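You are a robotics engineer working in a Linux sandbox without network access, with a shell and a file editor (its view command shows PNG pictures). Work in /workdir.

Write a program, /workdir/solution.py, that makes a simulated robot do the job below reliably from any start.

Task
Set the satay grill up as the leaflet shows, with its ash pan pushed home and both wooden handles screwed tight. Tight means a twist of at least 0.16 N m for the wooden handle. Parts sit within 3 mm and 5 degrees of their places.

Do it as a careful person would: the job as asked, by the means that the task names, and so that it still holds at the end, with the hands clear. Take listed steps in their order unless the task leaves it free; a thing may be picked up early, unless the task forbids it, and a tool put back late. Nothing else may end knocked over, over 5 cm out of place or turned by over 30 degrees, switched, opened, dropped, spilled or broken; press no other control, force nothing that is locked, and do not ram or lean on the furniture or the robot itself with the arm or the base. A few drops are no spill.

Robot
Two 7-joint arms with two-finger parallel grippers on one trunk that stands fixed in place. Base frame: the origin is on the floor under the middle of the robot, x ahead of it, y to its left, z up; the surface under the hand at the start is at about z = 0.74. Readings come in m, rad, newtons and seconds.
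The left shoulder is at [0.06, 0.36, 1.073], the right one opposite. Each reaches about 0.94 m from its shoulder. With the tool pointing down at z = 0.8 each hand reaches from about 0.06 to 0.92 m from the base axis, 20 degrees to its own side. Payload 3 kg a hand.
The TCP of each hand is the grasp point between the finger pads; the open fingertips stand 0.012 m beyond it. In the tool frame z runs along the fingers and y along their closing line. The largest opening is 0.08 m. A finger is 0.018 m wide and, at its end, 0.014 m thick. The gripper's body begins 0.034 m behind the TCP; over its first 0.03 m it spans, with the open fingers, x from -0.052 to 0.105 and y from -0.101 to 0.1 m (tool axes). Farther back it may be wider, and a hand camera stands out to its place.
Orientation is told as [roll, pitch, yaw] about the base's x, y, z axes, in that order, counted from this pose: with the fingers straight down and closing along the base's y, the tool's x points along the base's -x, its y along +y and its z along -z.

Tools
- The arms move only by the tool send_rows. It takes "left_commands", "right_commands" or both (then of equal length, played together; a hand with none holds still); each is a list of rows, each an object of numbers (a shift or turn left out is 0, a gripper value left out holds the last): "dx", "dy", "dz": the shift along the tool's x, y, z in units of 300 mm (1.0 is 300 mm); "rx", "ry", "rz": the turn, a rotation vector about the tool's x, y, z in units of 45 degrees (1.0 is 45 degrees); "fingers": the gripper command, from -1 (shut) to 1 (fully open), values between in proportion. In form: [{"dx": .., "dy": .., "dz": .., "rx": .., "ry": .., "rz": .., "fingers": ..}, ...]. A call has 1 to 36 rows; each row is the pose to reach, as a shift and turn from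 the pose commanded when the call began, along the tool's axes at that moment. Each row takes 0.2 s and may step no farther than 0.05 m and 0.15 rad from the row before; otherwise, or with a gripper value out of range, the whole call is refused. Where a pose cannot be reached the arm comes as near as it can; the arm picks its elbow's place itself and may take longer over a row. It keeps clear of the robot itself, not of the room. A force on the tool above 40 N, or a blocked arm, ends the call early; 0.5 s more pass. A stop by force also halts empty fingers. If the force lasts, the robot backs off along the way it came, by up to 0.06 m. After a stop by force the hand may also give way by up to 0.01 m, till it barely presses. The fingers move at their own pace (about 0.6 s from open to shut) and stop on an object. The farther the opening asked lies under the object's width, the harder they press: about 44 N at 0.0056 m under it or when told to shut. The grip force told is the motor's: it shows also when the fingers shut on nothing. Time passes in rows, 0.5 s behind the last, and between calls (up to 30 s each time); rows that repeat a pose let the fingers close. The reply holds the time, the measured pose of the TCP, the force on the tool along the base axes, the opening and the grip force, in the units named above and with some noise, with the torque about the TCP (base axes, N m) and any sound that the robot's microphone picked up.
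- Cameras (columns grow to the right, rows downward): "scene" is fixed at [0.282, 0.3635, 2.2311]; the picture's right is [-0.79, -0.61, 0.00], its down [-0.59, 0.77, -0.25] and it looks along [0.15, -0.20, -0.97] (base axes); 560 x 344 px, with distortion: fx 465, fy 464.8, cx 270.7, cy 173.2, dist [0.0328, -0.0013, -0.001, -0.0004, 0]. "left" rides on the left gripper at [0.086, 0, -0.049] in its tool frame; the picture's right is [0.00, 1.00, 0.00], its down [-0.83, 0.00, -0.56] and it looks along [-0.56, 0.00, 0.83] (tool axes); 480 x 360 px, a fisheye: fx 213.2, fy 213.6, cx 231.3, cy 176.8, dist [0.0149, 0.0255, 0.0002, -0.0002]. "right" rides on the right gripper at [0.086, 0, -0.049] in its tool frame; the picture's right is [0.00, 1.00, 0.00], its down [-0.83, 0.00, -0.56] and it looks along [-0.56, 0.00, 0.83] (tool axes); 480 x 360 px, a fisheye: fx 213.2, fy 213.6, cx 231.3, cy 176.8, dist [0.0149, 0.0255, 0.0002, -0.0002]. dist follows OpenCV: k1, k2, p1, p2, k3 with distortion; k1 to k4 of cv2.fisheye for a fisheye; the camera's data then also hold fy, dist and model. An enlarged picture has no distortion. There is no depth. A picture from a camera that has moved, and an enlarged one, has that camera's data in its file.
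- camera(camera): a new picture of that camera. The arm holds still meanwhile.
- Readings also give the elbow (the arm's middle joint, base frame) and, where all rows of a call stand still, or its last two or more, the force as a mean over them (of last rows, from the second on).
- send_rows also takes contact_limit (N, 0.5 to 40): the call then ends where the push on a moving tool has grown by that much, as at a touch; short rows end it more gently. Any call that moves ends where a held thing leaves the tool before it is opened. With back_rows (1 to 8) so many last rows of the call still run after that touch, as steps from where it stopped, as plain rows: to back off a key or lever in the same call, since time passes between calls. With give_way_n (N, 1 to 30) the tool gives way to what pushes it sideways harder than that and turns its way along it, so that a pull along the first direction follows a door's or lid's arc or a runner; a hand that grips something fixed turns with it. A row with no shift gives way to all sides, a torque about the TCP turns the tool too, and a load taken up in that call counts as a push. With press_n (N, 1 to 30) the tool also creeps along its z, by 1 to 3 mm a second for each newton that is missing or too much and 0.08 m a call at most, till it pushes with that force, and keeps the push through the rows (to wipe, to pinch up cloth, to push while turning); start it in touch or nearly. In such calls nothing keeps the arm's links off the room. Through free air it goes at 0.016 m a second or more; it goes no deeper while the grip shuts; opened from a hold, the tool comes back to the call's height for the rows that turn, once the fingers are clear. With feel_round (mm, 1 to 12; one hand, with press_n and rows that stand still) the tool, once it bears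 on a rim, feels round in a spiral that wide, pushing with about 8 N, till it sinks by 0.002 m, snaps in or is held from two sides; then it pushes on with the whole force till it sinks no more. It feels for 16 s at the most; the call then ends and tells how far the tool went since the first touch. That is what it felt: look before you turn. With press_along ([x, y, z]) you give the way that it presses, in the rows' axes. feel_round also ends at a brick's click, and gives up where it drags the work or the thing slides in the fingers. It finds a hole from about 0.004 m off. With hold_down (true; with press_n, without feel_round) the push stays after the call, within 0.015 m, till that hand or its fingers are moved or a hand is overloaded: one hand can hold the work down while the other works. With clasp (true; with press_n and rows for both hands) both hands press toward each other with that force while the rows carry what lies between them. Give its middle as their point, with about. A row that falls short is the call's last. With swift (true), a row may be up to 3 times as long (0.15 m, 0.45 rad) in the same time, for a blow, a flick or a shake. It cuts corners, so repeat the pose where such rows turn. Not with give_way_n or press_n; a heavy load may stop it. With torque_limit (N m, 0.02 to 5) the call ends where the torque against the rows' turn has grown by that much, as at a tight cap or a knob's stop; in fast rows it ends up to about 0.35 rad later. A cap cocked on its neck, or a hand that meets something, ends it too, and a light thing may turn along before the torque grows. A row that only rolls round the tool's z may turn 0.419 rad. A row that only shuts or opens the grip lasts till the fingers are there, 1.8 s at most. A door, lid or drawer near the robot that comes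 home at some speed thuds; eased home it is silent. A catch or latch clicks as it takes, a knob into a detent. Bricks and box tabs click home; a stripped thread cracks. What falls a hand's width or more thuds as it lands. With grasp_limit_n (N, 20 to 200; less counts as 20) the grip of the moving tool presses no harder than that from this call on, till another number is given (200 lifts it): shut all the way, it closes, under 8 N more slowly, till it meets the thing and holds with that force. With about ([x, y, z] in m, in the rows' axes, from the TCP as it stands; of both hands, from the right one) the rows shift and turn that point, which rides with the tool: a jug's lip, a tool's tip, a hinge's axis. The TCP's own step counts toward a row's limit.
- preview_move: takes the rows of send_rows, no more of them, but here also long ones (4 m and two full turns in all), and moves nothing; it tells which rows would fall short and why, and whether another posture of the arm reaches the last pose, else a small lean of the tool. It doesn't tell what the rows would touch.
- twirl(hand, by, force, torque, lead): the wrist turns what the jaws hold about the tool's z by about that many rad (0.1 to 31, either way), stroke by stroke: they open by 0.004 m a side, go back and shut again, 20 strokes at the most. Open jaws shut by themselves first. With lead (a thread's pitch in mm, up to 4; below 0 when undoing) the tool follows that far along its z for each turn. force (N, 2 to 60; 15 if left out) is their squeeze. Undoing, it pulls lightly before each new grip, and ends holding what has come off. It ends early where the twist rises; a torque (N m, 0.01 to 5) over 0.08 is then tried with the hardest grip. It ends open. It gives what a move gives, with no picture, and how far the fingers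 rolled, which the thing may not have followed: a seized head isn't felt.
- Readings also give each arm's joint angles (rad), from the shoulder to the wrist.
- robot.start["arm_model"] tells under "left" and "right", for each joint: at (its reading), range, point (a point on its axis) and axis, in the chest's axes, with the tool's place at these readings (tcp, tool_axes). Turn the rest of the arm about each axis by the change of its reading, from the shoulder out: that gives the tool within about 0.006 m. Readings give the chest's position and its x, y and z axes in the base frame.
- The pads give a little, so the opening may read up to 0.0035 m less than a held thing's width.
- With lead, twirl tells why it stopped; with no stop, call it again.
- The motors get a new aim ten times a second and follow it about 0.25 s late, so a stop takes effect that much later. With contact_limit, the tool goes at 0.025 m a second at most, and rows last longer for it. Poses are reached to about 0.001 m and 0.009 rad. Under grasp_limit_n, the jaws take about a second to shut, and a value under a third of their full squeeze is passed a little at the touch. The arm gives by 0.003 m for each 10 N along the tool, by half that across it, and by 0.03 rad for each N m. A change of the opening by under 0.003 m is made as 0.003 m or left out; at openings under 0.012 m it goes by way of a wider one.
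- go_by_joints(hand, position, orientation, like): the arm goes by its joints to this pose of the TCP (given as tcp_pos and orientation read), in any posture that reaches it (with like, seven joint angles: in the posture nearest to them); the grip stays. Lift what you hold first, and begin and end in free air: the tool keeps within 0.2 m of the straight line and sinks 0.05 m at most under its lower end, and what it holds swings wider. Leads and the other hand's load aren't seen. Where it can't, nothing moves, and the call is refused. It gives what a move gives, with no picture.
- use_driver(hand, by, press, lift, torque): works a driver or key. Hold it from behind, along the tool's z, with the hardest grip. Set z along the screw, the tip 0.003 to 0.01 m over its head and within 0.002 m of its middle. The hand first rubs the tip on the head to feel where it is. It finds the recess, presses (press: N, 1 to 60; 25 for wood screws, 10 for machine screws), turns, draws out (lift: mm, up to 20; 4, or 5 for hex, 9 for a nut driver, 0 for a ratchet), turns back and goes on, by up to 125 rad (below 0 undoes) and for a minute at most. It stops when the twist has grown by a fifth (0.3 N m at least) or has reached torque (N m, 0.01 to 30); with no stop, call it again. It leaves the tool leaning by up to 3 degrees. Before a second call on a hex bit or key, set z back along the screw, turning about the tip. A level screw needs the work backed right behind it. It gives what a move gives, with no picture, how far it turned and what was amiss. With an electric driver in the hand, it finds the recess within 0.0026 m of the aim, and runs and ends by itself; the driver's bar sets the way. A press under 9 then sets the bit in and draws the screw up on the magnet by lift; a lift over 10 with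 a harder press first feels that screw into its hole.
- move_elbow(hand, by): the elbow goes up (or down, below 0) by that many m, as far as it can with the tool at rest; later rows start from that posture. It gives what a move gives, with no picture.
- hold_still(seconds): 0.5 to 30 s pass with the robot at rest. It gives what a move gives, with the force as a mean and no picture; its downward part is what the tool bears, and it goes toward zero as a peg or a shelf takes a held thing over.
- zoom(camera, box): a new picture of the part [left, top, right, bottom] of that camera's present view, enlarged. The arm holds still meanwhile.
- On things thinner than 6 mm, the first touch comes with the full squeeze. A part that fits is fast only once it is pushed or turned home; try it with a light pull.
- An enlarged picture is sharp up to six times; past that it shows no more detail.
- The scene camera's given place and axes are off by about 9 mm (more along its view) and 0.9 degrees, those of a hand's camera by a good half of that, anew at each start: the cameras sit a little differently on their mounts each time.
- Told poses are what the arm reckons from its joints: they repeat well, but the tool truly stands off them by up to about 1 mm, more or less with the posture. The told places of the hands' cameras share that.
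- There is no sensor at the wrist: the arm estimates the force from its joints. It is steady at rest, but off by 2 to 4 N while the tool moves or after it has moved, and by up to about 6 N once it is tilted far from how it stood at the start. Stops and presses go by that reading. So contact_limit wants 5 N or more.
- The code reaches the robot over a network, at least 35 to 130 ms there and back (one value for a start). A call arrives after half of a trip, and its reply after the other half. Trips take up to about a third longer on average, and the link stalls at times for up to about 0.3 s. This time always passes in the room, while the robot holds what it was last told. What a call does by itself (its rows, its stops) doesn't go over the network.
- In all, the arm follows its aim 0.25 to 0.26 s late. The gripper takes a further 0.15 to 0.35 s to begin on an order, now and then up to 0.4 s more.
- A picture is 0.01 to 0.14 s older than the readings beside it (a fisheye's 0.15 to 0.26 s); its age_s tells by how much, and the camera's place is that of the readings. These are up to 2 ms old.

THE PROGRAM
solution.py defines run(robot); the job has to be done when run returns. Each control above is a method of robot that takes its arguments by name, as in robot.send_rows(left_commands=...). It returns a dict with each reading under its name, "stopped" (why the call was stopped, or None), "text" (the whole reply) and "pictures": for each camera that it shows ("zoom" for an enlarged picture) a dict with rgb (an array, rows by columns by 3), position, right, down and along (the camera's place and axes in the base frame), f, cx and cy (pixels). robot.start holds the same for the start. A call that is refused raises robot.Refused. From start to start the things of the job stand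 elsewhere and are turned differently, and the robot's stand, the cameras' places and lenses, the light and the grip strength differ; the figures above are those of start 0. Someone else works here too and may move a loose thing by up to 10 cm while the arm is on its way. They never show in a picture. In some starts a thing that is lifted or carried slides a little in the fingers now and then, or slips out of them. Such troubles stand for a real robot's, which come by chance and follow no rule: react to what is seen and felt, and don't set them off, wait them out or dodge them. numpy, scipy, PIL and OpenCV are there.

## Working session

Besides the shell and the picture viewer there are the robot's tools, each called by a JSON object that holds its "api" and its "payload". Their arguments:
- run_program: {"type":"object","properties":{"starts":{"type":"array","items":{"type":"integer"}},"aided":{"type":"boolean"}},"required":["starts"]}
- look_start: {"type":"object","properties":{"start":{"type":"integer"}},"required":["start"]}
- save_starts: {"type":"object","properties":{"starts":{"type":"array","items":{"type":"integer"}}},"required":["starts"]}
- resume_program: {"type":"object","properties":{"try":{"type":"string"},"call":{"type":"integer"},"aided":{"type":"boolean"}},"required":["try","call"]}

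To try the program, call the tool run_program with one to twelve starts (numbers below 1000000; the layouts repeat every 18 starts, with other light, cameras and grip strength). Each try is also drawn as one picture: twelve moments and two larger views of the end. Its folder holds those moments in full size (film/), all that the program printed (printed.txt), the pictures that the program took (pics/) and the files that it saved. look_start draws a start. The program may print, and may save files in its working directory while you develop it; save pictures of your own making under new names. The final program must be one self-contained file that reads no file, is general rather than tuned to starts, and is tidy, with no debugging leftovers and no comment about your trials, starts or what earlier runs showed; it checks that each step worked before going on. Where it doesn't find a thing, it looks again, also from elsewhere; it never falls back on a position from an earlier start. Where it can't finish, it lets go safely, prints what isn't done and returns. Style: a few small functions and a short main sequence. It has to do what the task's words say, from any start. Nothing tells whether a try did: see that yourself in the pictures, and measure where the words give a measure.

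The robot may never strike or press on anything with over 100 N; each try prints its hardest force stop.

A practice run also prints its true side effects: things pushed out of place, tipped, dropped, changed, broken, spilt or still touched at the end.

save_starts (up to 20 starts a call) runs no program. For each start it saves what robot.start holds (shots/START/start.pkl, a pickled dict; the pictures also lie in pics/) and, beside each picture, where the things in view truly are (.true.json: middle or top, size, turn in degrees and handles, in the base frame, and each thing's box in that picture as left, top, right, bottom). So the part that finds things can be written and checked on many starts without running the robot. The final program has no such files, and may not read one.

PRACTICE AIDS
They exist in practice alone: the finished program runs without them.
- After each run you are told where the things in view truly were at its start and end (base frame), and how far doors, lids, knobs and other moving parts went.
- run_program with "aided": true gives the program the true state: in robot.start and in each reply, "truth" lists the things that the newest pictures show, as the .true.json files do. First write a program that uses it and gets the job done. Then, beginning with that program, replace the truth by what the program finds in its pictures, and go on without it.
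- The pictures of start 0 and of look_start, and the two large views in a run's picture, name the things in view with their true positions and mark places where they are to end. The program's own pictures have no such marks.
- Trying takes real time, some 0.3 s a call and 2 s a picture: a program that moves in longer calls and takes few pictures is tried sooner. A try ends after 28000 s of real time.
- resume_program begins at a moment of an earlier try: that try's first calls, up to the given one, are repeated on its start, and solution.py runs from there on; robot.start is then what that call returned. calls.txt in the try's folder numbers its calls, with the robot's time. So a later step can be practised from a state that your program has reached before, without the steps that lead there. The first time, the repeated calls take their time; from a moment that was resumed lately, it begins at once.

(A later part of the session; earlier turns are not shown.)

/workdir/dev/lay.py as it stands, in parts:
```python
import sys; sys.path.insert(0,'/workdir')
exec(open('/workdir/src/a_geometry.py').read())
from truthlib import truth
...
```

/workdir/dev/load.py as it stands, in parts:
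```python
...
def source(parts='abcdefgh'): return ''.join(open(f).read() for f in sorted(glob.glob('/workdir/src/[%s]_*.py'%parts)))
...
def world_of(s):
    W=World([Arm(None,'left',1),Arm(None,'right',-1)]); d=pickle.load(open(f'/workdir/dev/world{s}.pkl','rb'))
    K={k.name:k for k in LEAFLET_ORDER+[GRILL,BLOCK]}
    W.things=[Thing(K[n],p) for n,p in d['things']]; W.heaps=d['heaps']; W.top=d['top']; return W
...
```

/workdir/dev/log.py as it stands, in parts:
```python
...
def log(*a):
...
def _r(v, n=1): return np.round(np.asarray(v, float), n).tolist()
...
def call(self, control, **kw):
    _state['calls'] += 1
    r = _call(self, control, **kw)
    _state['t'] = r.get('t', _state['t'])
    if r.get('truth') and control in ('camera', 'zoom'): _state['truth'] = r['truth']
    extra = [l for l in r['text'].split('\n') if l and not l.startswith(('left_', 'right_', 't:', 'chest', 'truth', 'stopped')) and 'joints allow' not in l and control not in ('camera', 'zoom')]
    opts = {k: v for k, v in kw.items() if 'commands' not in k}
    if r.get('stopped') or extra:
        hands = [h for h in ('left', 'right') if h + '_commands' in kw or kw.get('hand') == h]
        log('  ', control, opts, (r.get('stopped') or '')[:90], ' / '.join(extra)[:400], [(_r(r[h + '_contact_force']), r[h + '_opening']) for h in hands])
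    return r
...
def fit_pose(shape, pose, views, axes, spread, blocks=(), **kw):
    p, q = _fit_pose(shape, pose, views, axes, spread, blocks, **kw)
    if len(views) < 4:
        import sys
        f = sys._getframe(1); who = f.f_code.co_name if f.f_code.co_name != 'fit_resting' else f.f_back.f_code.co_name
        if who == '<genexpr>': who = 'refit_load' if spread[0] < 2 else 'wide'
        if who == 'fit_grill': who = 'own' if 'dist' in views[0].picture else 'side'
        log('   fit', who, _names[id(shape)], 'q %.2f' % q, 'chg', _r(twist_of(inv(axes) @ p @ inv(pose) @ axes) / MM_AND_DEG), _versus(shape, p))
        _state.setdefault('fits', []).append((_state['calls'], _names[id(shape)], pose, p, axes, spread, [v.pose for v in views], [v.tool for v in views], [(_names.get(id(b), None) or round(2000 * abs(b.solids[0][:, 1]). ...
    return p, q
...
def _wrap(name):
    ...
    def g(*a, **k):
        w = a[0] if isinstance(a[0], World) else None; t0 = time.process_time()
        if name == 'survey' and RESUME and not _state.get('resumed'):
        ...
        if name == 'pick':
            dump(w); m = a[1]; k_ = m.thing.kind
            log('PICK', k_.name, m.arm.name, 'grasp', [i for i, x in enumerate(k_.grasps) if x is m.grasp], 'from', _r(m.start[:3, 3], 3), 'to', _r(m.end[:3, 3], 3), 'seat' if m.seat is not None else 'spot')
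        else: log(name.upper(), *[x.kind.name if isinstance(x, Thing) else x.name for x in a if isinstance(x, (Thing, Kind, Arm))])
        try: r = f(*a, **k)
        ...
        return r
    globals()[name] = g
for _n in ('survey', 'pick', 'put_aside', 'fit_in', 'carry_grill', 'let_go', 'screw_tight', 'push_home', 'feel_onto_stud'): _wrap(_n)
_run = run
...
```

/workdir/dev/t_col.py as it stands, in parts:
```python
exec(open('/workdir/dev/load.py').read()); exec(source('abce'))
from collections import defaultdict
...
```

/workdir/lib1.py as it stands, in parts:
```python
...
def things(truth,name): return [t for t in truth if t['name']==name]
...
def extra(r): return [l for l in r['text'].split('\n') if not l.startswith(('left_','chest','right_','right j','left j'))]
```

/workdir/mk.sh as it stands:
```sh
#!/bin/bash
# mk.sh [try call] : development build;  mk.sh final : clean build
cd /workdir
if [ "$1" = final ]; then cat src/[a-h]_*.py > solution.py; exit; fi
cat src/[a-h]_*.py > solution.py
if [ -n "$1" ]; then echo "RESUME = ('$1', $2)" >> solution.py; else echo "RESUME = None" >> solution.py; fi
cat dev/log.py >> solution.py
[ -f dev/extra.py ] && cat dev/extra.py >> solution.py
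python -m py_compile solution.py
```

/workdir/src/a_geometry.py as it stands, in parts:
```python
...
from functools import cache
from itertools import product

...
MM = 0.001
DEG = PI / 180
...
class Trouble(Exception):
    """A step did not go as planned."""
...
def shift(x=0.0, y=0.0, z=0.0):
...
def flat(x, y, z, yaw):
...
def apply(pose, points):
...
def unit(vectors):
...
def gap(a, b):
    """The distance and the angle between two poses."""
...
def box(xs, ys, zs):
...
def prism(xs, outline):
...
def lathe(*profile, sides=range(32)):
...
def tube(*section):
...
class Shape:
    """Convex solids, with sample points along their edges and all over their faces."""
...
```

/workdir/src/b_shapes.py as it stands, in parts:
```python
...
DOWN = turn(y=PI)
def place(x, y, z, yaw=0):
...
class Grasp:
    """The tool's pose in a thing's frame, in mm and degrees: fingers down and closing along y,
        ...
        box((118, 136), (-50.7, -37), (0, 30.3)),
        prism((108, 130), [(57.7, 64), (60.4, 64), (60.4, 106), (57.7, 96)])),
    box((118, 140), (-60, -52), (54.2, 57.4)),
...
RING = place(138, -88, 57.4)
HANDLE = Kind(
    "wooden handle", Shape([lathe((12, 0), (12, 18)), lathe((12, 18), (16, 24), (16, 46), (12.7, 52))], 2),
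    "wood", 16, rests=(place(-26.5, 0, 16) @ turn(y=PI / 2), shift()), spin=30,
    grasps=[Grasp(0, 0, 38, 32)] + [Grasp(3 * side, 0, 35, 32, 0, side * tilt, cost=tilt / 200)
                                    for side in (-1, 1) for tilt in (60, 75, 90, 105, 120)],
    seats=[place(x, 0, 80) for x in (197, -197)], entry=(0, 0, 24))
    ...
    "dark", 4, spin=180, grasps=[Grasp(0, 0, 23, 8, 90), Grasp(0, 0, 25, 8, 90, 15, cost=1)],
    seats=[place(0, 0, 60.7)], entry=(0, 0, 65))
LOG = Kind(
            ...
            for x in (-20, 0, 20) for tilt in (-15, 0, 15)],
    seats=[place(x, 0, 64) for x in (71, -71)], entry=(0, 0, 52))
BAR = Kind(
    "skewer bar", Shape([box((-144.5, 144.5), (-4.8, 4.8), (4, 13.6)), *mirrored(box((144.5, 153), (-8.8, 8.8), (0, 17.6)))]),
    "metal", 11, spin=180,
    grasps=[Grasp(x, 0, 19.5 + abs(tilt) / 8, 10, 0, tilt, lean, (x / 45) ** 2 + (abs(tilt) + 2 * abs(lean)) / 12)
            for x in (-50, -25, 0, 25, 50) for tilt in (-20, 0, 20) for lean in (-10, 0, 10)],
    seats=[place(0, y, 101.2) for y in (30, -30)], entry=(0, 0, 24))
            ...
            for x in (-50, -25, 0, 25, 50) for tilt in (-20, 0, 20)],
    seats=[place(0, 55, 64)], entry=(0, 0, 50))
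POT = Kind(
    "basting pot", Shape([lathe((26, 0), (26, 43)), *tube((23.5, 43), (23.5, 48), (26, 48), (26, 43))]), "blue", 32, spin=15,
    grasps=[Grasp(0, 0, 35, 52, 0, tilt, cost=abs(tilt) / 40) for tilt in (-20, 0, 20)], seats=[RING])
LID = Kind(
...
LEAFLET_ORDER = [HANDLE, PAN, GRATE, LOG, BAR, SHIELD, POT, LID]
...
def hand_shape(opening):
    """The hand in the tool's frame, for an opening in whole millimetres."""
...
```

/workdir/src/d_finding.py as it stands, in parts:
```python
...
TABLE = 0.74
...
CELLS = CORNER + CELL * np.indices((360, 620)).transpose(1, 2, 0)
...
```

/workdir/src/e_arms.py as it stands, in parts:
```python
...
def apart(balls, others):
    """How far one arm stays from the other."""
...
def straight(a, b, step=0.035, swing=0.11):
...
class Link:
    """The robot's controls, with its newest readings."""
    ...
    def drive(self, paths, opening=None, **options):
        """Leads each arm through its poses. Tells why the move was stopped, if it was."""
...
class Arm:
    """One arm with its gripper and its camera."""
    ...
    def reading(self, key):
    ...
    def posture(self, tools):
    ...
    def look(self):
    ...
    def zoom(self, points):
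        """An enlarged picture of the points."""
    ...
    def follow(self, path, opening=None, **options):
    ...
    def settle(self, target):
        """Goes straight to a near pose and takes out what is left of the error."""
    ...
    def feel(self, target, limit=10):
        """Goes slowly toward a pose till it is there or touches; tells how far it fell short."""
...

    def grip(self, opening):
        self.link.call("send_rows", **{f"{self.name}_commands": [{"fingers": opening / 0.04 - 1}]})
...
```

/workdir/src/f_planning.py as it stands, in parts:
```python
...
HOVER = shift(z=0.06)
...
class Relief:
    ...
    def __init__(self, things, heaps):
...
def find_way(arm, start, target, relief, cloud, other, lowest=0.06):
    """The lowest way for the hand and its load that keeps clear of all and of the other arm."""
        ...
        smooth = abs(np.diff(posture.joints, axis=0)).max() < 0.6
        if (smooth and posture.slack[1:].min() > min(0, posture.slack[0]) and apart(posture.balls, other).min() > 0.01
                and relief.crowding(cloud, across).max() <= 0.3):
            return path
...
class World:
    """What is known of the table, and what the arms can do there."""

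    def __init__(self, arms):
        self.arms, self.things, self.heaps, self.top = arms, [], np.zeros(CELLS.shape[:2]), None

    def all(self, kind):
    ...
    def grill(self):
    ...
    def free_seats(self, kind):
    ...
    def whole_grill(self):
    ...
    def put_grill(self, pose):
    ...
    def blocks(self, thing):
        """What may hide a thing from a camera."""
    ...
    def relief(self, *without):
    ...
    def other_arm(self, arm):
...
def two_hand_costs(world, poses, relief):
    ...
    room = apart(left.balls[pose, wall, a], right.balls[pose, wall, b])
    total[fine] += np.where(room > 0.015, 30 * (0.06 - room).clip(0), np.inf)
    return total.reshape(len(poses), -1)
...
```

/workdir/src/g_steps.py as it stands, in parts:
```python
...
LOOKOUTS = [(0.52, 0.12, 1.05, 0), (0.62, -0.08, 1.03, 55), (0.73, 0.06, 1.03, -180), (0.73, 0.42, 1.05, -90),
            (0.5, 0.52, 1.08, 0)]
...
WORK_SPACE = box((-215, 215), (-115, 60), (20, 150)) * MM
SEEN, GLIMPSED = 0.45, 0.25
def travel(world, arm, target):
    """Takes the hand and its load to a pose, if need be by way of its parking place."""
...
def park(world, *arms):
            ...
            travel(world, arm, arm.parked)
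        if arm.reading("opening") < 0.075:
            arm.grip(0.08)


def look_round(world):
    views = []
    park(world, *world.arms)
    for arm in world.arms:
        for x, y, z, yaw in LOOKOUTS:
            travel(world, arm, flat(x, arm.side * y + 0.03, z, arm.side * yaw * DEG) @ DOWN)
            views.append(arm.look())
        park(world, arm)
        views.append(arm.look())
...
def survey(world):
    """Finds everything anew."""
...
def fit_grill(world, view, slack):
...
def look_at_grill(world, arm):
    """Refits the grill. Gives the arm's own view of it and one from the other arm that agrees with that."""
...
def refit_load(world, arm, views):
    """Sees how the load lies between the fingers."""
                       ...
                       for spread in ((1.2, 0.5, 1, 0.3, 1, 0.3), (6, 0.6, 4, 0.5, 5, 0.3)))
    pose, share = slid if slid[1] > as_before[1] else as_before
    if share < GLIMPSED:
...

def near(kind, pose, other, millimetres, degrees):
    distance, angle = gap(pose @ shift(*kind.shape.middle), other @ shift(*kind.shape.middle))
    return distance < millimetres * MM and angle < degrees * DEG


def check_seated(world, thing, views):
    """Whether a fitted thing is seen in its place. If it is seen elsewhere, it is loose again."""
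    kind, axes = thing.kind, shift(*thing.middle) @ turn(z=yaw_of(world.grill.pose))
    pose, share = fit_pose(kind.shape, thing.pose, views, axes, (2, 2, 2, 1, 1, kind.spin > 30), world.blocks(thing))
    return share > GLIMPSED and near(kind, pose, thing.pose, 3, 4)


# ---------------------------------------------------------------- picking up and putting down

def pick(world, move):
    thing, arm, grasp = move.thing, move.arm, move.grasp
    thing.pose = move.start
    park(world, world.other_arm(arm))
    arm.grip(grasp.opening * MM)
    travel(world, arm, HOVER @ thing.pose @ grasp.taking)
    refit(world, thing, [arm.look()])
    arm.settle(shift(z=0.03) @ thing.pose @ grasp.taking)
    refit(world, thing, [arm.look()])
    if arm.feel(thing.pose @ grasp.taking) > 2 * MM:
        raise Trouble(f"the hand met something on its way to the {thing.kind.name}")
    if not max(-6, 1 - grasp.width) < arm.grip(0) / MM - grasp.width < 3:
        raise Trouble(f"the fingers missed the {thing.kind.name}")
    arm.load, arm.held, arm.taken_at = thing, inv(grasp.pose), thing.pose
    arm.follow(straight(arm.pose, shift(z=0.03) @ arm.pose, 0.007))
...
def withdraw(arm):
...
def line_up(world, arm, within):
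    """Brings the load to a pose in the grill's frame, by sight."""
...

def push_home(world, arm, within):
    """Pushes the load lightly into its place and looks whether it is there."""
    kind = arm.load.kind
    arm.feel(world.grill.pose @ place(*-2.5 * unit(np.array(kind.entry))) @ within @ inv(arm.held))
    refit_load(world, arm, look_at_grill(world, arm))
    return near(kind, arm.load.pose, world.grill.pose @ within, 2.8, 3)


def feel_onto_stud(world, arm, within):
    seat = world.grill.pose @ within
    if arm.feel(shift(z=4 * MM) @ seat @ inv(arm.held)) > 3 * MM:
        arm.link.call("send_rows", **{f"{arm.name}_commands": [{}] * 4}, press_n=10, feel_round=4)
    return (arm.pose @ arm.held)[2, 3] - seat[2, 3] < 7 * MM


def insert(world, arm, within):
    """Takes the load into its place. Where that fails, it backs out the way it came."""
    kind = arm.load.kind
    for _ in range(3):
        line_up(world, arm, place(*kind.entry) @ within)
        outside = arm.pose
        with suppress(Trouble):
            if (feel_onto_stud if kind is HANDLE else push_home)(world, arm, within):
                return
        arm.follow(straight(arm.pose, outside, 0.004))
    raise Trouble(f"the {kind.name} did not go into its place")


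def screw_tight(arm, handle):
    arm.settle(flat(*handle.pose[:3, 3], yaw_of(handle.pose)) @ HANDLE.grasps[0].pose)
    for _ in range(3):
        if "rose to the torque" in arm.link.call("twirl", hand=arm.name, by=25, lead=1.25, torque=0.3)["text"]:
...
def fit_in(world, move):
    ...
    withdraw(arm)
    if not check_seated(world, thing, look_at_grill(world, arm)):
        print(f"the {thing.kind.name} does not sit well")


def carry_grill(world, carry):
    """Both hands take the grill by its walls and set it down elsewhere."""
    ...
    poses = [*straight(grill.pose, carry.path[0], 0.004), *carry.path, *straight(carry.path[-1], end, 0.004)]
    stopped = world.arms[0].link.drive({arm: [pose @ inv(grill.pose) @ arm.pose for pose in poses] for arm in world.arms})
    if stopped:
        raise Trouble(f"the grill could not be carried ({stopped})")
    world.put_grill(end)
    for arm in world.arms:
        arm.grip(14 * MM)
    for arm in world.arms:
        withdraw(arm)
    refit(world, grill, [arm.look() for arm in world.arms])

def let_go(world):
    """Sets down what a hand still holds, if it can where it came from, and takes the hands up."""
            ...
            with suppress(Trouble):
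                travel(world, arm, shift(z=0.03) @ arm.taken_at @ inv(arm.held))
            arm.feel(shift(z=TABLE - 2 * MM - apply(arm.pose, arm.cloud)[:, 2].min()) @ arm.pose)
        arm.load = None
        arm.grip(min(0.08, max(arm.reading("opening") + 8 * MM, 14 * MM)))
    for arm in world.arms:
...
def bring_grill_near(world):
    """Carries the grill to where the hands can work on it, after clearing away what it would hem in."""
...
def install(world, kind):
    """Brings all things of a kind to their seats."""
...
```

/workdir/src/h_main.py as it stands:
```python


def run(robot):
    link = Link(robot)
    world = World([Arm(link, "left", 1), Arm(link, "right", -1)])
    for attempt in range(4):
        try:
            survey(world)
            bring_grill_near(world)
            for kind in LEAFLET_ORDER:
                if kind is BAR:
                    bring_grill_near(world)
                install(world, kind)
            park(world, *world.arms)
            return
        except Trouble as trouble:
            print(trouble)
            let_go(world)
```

```bash
cd /workdir; python - <<'EOF'
def sub(p,a,b,n=1):
    s=open(p).read(); assert s.count(a)>=1,(p,a); open(p,'w').write(s.replace(a,b))
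p='src/b_shapes.py'
sub(p,"""        prism((108, 130), [(57.7, 64), (60.4, 64), (60.4, 106), (57.7, 96)])),""",
"""        box((108, 130), (52, 60.4), (73, 76)),
        box((127.5, 130), (52, 58), (76, 100)),
        prism((108, 130), [(58, 76), (60.4, 76), (60.4, 106), (58, 100)])),""")
sub(p,"seats=[place(0, 55, 64)], entry=(0, 0, 50))","seats=[place(0, 55, 76)], entry=(0, 1.8, 40))")
sub(p,"seats=[place(x, 0, 64) for x in (71, -71)]","seats=[place(x, 0, 64.8) for x in (71, -71)]")
sub(p,"seats=[place(0, 0, 60.7)]","seats=[place(0, 0, 61.2)]")
sub(p,'''    "basting pot", Shape([lathe((26, 0), (26, 43)), *tube((23.5, 43), (23.5, 48), (26, 48), (26, 43))]), "blue", 32, spin=15,
    grasps=[Grasp(0, 0, 35, 52, 0, tilt, cost=abs(tilt) / 40) for tilt in (-20, 0, 20)], seats=[RING])''',
'''    "basting pot", Shape([lathe((26, 0), (26, 43)), *tube((23.5, 43), (23.5, 48), (26, 48), (26, 43))]), "blue", 32, spin=15,
    grasps=[Grasp(0, 0, 35, 52, 0, tilt, cost=abs(tilt) / 40) for tilt in (-20, 0, 20)], seats=[RING])''')
p='src/f_planning.py'
sub(p,"apart(posture.balls, other).min() > 0.01\n","apart(posture.balls, other).min() > 0.025\n")
sub(p,"np.where(room > 0.015, 30 * (0.06 - room).clip(0), np.inf)","np.where(room > 0.03, 60 * (0.06 - room).clip(0), np.inf)")
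p='src/g_steps.py'
sub(p,"pose, share = slid if slid[1] > as_before[1] else as_before","pose, share = slid if slid[1] > as_before[1] + 0.05 else as_before")
s=open(p).read()
a=s.index("def near("); b=s.index("# ---------------------------------------------------------------- picking up")
s=s[:a]+'''def near(kind, pose, other, millimetres, degrees):
    distance, angle = gap(pose @ shift(*kind.shape.middle), other @ shift(*kind.shape.middle))
    return distance < millimetres * MM and angle < degrees * DEG


def fit_freely(world, thing, views, slack):
    """Fits a thing that may be off by about that many millimetres, in any direction."""
    kind, axes = thing.kind, thing.pose @ shift(*thing.kind.shape.middle)
    degrees = min(2 * slack, slack * MM / kind.shape.radius / DEG)
    spread = (slack, slack, slack, degrees, degrees, degrees * (kind.spin > 30))
    return fit_pose(kind.shape, thing.pose, views, axes, spread, world.blocks(thing))


def check_seated(world, thing, views):
    """Looks whether a fitted thing is in its place. If it shows elsewhere, it is loose again."""
    pose, share = fit_freely(world, thing, views, 1.5)
    if share > SEEN and near(thing.kind, pose, thing.pose, 2.7, 4.5):
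        return
    other, more = fit_freely(world, thing, views, 6)
    pose, share = (other, more) if more > share + 0.05 else (pose, share)
    if share < GLIMPSED:
        world.things.remove(thing)
        raise Trouble(f"the {thing.kind.name} is not in its place")
    if not near(thing.kind, pose, thing.pose, 2.7, 4.5):
        thing.pose, thing.seat = pose, None


'''+s[b:]
a=s.index("def push_home("); b=s.index("def screw_tight(")
s=s[:a]+'''def push_home(world, arm, within):
    """Pushes the load lightly into its place and looks whether it is there."""
    kind, outward = arm.load.kind, unit(np.array(arm.load.kind.entry))
    arm.feel(world.grill.pose @ place(*-2.5 * outward) @ within @ inv(arm.held))
    refit_load(world, arm, look_at_grill(world, arm))
    short = (apply(inv(world.grill.pose), arm.load.middle) - apply(within, kind.shape.middle))[0] @ outward
    return short < 2 * MM and near(kind, arm.load.pose, world.grill.pose @ within, 4, 4)


def feel_onto_stud(world, arm, within):
    seat = world.grill.pose @ within
    if arm.feel(shift(z=4 * MM) @ seat @ inv(arm.held)) > 3 * MM:
        arm.link.call("send_rows", **{f"{arm.name}_commands": [{}] * 4}, press_n=10, feel_round=4)
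    return (arm.pose @ arm.held)[2, 3] - seat[2, 3] < 7 * MM


def insert(world, arm, within):
    """Takes the load into its place. Where that fails, it backs out and aims a little differently."""
    kind = arm.load.kind
    for along, across in ((0, 0), (0, 0.7), (1.5, 0), (-1.5, 0), (0, -1), (0, 0)):
        aim = place(*np.array([along, 0, 0]) + across * np.cross(unit(np.array(kind.entry)), (1, 0, 0))) @ within
        line_up(world, arm, place(*kind.entry) @ aim)
        outside = arm.pose
        with suppress(Trouble):
            if (feel_onto_stud if kind is HANDLE else push_home)(world, arm, aim):
                return
        arm.follow(straight(arm.pose, outside, 0.004))
    raise Trouble(f"the {kind.name} did not go into its place")


'''+s[b:]
s=s.replace('''    if not check_seated(world, thing, look_at_grill(world, arm)):
        print(f"the {thing.kind.name} does not sit well")
''','''    check_seated(world, thing, look_at_grill(world, arm))
''')
s=s.replace('''    stopped = world.arms[0].link.drive({arm: [pose @ inv(grill.pose) @ arm.pose for pose in poses] for arm in world.arms})
    if stopped:
        raise Trouble(f"the grill could not be carried ({stopped})")
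    world.put_grill(end)
    for arm in world.arms:
        arm.grip(14 * MM)
    for arm in world.arms:
        withdraw(arm)
''','''    if stopped := move_both(world, [pose @ inv(grill.pose) for pose in poses]):
        height = max((arm.pose @ inv(grip))[2, 3] for arm, grip in hands) - TABLE
        move_both(world, straight(shift(), shift(z=-height), 0.004), contact_limit=25)
        raise Trouble(f"the grill could not be carried ({stopped})")
    world.put_grill(end)
    for arm in world.arms:
        arm.grip(14 * MM)
    move_both(world, straight(shift(), HOVER, 0.012))
''')
s=s.replace('''def carry_grill(world, carry):''','''def move_both(world, changes, **options):
    return world.link.drive({arm: [change @ arm.pose for change in changes] for arm in world.arms}, **options)


def carry_grill(world, carry):''')
s=s.replace('''                travel(world, arm, shift(z=0.03) @ arm.taken_at @ inv(arm.held))
''','''                travel(world, arm, shift(z=0.03) @ arm.taken_at @ inv(arm.held))
                refit_load(world, arm, [arm.look()])
                arm.settle(shift(z=0.022) @ arm.taken_at @ inv(arm.held))
''')
s=s.replace('''        if arm.reading("opening") < 0.075:
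            arm.grip(0.08)
''','''        arm.untwist()
        if arm.reading("opening") < 0.075:
            arm.grip(0.08)
''')
s=s.replace('''def look_round(world):
    views = []
    park(world, *world.arms)
    for arm in world.arms:
        for x, y, z, yaw in LOOKOUTS:
            travel(world, arm, flat(x, arm.side * y + 0.03, z, arm.side * yaw * DEG) @ DOWN)
''','''def look_round(world):
    """Pictures of the whole table, each time from somewhat other places."""
    views, aside = [], shift(*next(world.variations))
    park(world, *world.arms)
    for arm in world.arms:
        for x, y, z, yaw in LOOKOUTS:
            travel(world, arm, aside @ flat(x, arm.side * y, z, arm.side * yaw * DEG) @ DOWN)
''')
s+='''

def inspect(world):
    """With the hands clear, looks from both sides whether all that shows is still in its place."""
    park(world, *world.arms)
    views = [arm.zoom(apply(world.grill.pose, WORK_SPACE)) for arm in world.arms]
    for view in views:
        pose, share = fit_grill(world, view, 3)
        if share < SEEN:
            raise Trouble("the grill is no longer where it was")
        view.correction = world.grill.pose @ inv(pose)
    for thing in world.whole_grill()[1:]:
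        pose, share = fit_freely(world, thing, views, 2)
        if share > SEEN and not near(thing.kind, pose, thing.pose, 3.5, 5):
            thing.pose, thing.seat = pose, None
            raise Trouble(f"the {thing.kind.name} has left its place")
'''
open(p,'w').write(s)
p='src/f_planning.py'
sub(p,'''    def __init__(self, arms):
        self.arms, self.things, self.heaps, self.top = arms, [], np.zeros(CELLS.shape[:2]), None
''','''    def __init__(self, link):
        self.link, self.arms = link, [Arm(link, "left", 1), Arm(link, "right", -1)]
        self.things, self.heaps, self.top = [], np.zeros(CELLS.shape[:2]), None
        self.variations = cycle([(0, 0.03, 0), (-0.03, 0.07, 0), (-0.02, -0.01, 0.02)])
''')
sub('src/a_geometry.py',"from itertools import product","from itertools import cycle, product")
sub('src/e_arms.py','''    def grip(self, opening):''','''    def untwist(self):
        """Brings the elbow back on top, if it has wandered."""
        joints = self.posture(self.pose).joints
        if abs(joints - self.reading("joint angles")).max() > 0.9:
            self.link.call("go_by_joints", hand=self.name, position=self.reading("tcp_pos"),
                           orientation=self.reading("orientation"), like=joints.tolist())

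    def grip(self, opening):''')
open('src/h_main.py','w').write('''

def set_up(world):
    survey(world)
    for kind in LEAFLET_ORDER:
        if kind in (HANDLE, BAR):
            bring_grill_near(world)
        install(world, kind)
    inspect(world)


def run(robot):
    world = World(Link(robot))
    for _ in range(7):
        try:
            return set_up(world)
        except Trouble as trouble:
            print(trouble)
            let_go(world)
    print("not done:", ", ".join(kind.name for kind in LEAFLET_ORDER if world.free_seats(kind)) or "the last check")
''')
sub('dev/load.py',"World([Arm(None,'left',1),Arm(None,'right',-1)])","World(None)")
sub('dev/log.py',"""'seat' if m.seat is not None else 'spot')""","""'seat' if m.seat is not None else 'spot', 'dq', [_r(x.reading('joint angles') - x.posture(x.pose).joints)[:3:2] for x in w.arms])""")
sub('dev/log.py',"""    if r.get('stopped') or extra:""","""    if control == 'go_by_joints': opts = dict(before=_state.get(kw['hand']), after=r[kw['hand'] + '_joint angles']); extra.append('UNTWIST')
    for h in ('left', 'right'): _state[h] = r.get(h + '_joint angles', _state.get(h))
    if 'short by' in r['text']: extra.append(str([_state['left'], _state['right']]))
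    if r.get('stopped') or extra:""")
sub('dev/log.py',"""        if who == '<genexpr>'""","""        if who == 'fit_freely': who = f.f_back.f_code.co_name + ('' if spread[0] < 3 else '_wide')
        if who == '<genexpr>'""")
sub('dev/log.py',"'feel_onto_stud')","'feel_onto_stud', 'inspect')")
EOF
grep -n "variations\|\.link\b" src/*.py | head -20; bash /tmp/all8.sh | cut -c1-260
```

```text
src/e_arms.py:106:        self.link, self.name, self.side = link, name, side
src/e_arms.py:117:        return self.link.readings[f"{self.name}_{key}"]
src/e_arms.py:143:        self.picture = self.link.call("camera", camera=self.name)["pictures"][self.name]
src/e_arms.py:152:        return View(self.link.call("zoom", camera=self.name, box=frame)["pictures"]["zoom"], self)
src/e_arms.py:155:        stopped = self.link.drive({self: path}, opening, **options)
src/e_arms.py:170:        self.link.drive({self: straight(self.pose, target, 0.004)}, contact_limit=limit)
src/e_arms.py:177:            self.link.call("go_by_joints", hand=self.name, position=self.reading("tcp_pos"),
src/e_arms.py:181:        self.link.call("send_rows", **{f"{self.name}_commands": [{"fingers": opening / 0.04 - 1}]})
src/f_planning.py:74:        self.link, self.arms = link, [Arm(link, "left", 1), Arm(link, "right", -1)]
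src/f_planning.py:76:        self.variations = cycle([(0, 0.03, 0), (-0.03, 0.07, 0), (-0.02, -0.01, 0.02)])
src/g_steps.py:34:    views, aside = [], shift(*next(world.variations))
src/g_steps.py:217:        arm.link.call("send_rows", **{f"{arm.name}_commands": [{}] * 4}, press_n=10, feel_round=4)
src/g_steps.py:238:        if "rose to the torque" in arm.link.call("twirl", hand=arm.name, by=25, lead=1.25, torque=0.3)["text"]:
src/g_steps.py:257:    return world.link.drive({arm: [change @ arm.pose for change in changes] for arm in world.arms}, **options)
0 (0.71 0.10 -90)|han r6>0.50,-0.35|han r0|han r2>0.63,-0.04|han l0|pan l1|gra l0|log l4|log l4|CARRY (0.64 0.15 -100) [-90,50,100] 15|bar r22|bar l3|shi l7|pot r1|lid r1 20
1 (0.70 0.06 -91)|CARRY (0.70 0.02 -80) [-90,50,100] 15|han l7>0.63,-0.13|han r0|han r8>0.63,-0.13|han l0|pan r1|gra l0|log l4|log l4|bar r22|bar r4|shi l7|pot r1|lid r1 14
2 (0.82 0.16 -96)|CARRY (0.76 0.14 -90) [-138,0,100] 15|han r7>0.67,0.00|han l0|han r1>0.67,0.00|han r0|pan l1|gra l0|log l4|log l4|CARRY (0.74 0.17 -100) [-90,50,100] 15|bar r10|bar r13>0.50,0.15|bar l22|shi l7|pot l1|lid r1 18
3 (0.73 0.02 -89)|CARRY (0.71 0.04 -80) [-138,0,100] 15|han r8>0.65,-0.12|han r0|han r2>0.65,-0.12|han l0|pan r1|gra l0|log l4|log l4|bar r22|bar r13|shi l7|pot r1|lid r1 14
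4 (0.78 0.13 -87)|CARRY (0.74 0.15 -90) [-90,50,100] 15|han l6>0.50,0.50|han l0|han r7>0.65,0.02|han r0|pan r1|gra l0|log l4|log l4|bar l22|bar l10|shi l7|pot r1|lid r1 14
5 (0.82 0.04 -97)|pan l0>0.55,0.05|CARRY (0.71 0.04 -90) [-138,0,103] 15|han r7>0.62,-0.10|han r0|han r6>0.55,-0.10|han l0|pan l0|gra l0|log l4|log l1|bar r22|bar r4|shi l4|pot r0|lid r1 15
6 (0.71 0.05 -95)|han r6>0.45,-0.50|han r0|han r8>0.61,-0.08|han l0|pan l1|gra l0|log l4|log l4|bar r22|bar l13|shi l7|pot r1|lid r1 13
7 (0.72 0.12 89)|CARRY (0.62 0.02 -180) [90,-50,100] 35|CARRY (0.70 0.11 -100) [-90,-50,100] 35|han r8>0.58,-0.01|han r0|han r6>0.58,-0.01|han l0|pan r1|gra l0|log l4|log l3|bar r22|bar l4|shi l7|pot r1|lid r1 13
8 (0.70 0.17 87)|CARRY (0.59 -0.10 -0) [90,50,100] 60|CARRY (0.74 0.17 -100) [-90,50,100] 35|han r7>0.63,0.05|han l0|han r7>0.63,0.05|han l0|pan r1|gra l0|log l4|log l4|bar l22|bar r22>0.45,0.10|bar l22|shi l7|pot l1|lid r1 16
9 (0.66 0.06 -98)|han r7>0.56,-0.07|han r0|han r6>0.40,-0.30|han l0|pan r1|gra l0|log l4|log l4|bar r22|bar r22|shi l7|pot r1|lid r1 13
10 (0.82 0.04 84)|pan r0>0.70,-0.50|log l4>0.60,0.55|CARRY (0.68 0.02 90) [138,0,103] 15|CARRY (0.68 0.02 0) [90,50,100] 15|CARRY (0.70 0.05 -100) [-70,50,103] 15|han r6>0.60,-0.50|han r0|han r4>0.60,-0.47|han r6>0.58,-0.07|han l0|pan r1|gra l1|log l4|log l4|b
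11 (0.76 0.11 86)|CARRY (0.65 0.05 -180) [90,-50,100] 35|CARRY (0.73 0.11 -90) [-90,-50,100] 35|han r6>0.55,-0.30|han r0|han r10>0.56,-0.33|han r6>0.55,-0.10|han l0|pan l1|gra l1|log l4|log l1|bar r13|bar l4|shi l7|pot r0|lid r1 12
12 (0.71 0.17 -91)|han r6>0.45,-0.35|han r0|han l6>0.55,-0.20|han l0|pan r0|gra l0|log l4|log l4|bar l22|bar r13>0.50,0.15|bar l22|shi l7|pot l1|lid r1 13
13 (0.74 0.11 -96)|han r6>0.50,-0.40|han r0|han l6>0.50,0.50|han l0|pan r1|gra l0|log l4|log l4|bar l13|bar r22>0.45,0.05|bar l22|shi l6|pot r1|lid r1 14
14 (0.71 0.03 -92)|han r6>0.45,-0.40|han r0|han r2>0.61,-0.11|han l0|pan r1|gra l0|log l4|log l4|bar r22|bar r13|shi l6|pot r1|lid r1 12
15 (0.74 0.10 -88)|han r6>0.55,-0.25|han r0|han l6>0.50,0.50|han l0|pan l1|gra l0|log l4|log l4|bar l22|bar r22>0.45,0.10|bar l22|shi l6|pot r1|lid r1 13
16 (0.67 0.05 -90)|CARRY (0.61 0.04 -90) [-90,50,100] 15|han r8>0.52,-0.10|han r0|han r2>0.48,-0.15|han l6>0.45,0.45|han l0|pan l0|gra l0|log l4|log l0>0.45,0.20|log l4|bar r4|bar r3|shi l7|pot r1|lid r1 21
17 (0.62 0.20 -90)|CARRY (0.56 0.17 -90) [-90,50,100] 15|han r8>0.47,0.03|han l0|han l3>0.45,-0.12|han r6>0.45,-0.10|han r0|pan r1|gra l0|log l4|log l1|bar r22|bar l4|shi l7|pot r1|lid r1 17
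```

```bash
cd /workdir; cat > /tmp/v1.py <<'EOF'
exec(open('/workdir/dev/load.py').read()); exec(source('abcdefgh'))
for L in (0,17):
  W=world_of(L); relief=W.relief()
  for k in range(3):
    aside=shift(*next(W.variations))
    for arm in W.arms:
        P=[arm.parked]+[aside @ flat(x, arm.side * y, z, arm.side * yaw * DEG) @ DOWN for x,y,z,yaw in LOOKOUTS]+[arm.parked]
        print(L,k,arm.name,[len(find_way(arm,a,b,relief,hand_shape(80).cloud,W.other_arm(arm).parked_balls,0.15) or []) for a,b in zip(P,P[1:])],arm.posture(P).slack.round(2))
EOF
python /tmp/v1.py; ./mk.sh
```

```text
0 0 left [16, 13, 42, 19, 19, 14] [1.   1.   0.75 1.   1.   1.   1.  ]
0 0 right [15, 13, 42, 19, 19, 14] [1.   1.   0.61 0.9  1.   1.   1.  ]
0 1 left [15, 13, 42, 19, 19, 14] [1.   1.   0.79 1.   1.   1.   1.  ]
0 1 right [16, 13, 42, 19, 19, 14] [1.   1.   0.48 1.   1.   1.   1.  ]
0 2 left [17, 13, 42, 19, 19, 14] [1.   1.   0.62 1.   1.   1.   1.  ]
0 2 right [14, 13, 42, 19, 19, 14] [1.   1.   0.66 1.   1.   1.   1.  ]
17 0 left [16, 13, 42, 19, 19, 14] [1.   1.   0.75 1.   1.   1.   1.  ]
17 0 right [15, 13, 42, 19, 19, 14] [1.   1.   0.61 0.9  1.   1.   1.  ]
17 1 left [15, 13, 42, 19, 19, 14] [1.   1.   0.79 1.   1.   1.   1.  ]
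17 1 right [16, 13, 42, 19, 19, 14] [1.   1.   0.48 1.   1.   1.   1.  ]
17 2 left [17, 13, 42, 19, 19, 14] [1.   1.   0.62 1.   1.   1.   1.  ]
17 2 right [14, 13, 42, 19, 19, 14] [1.   1.   0.66 1.   1.   1.   1.  ]
```

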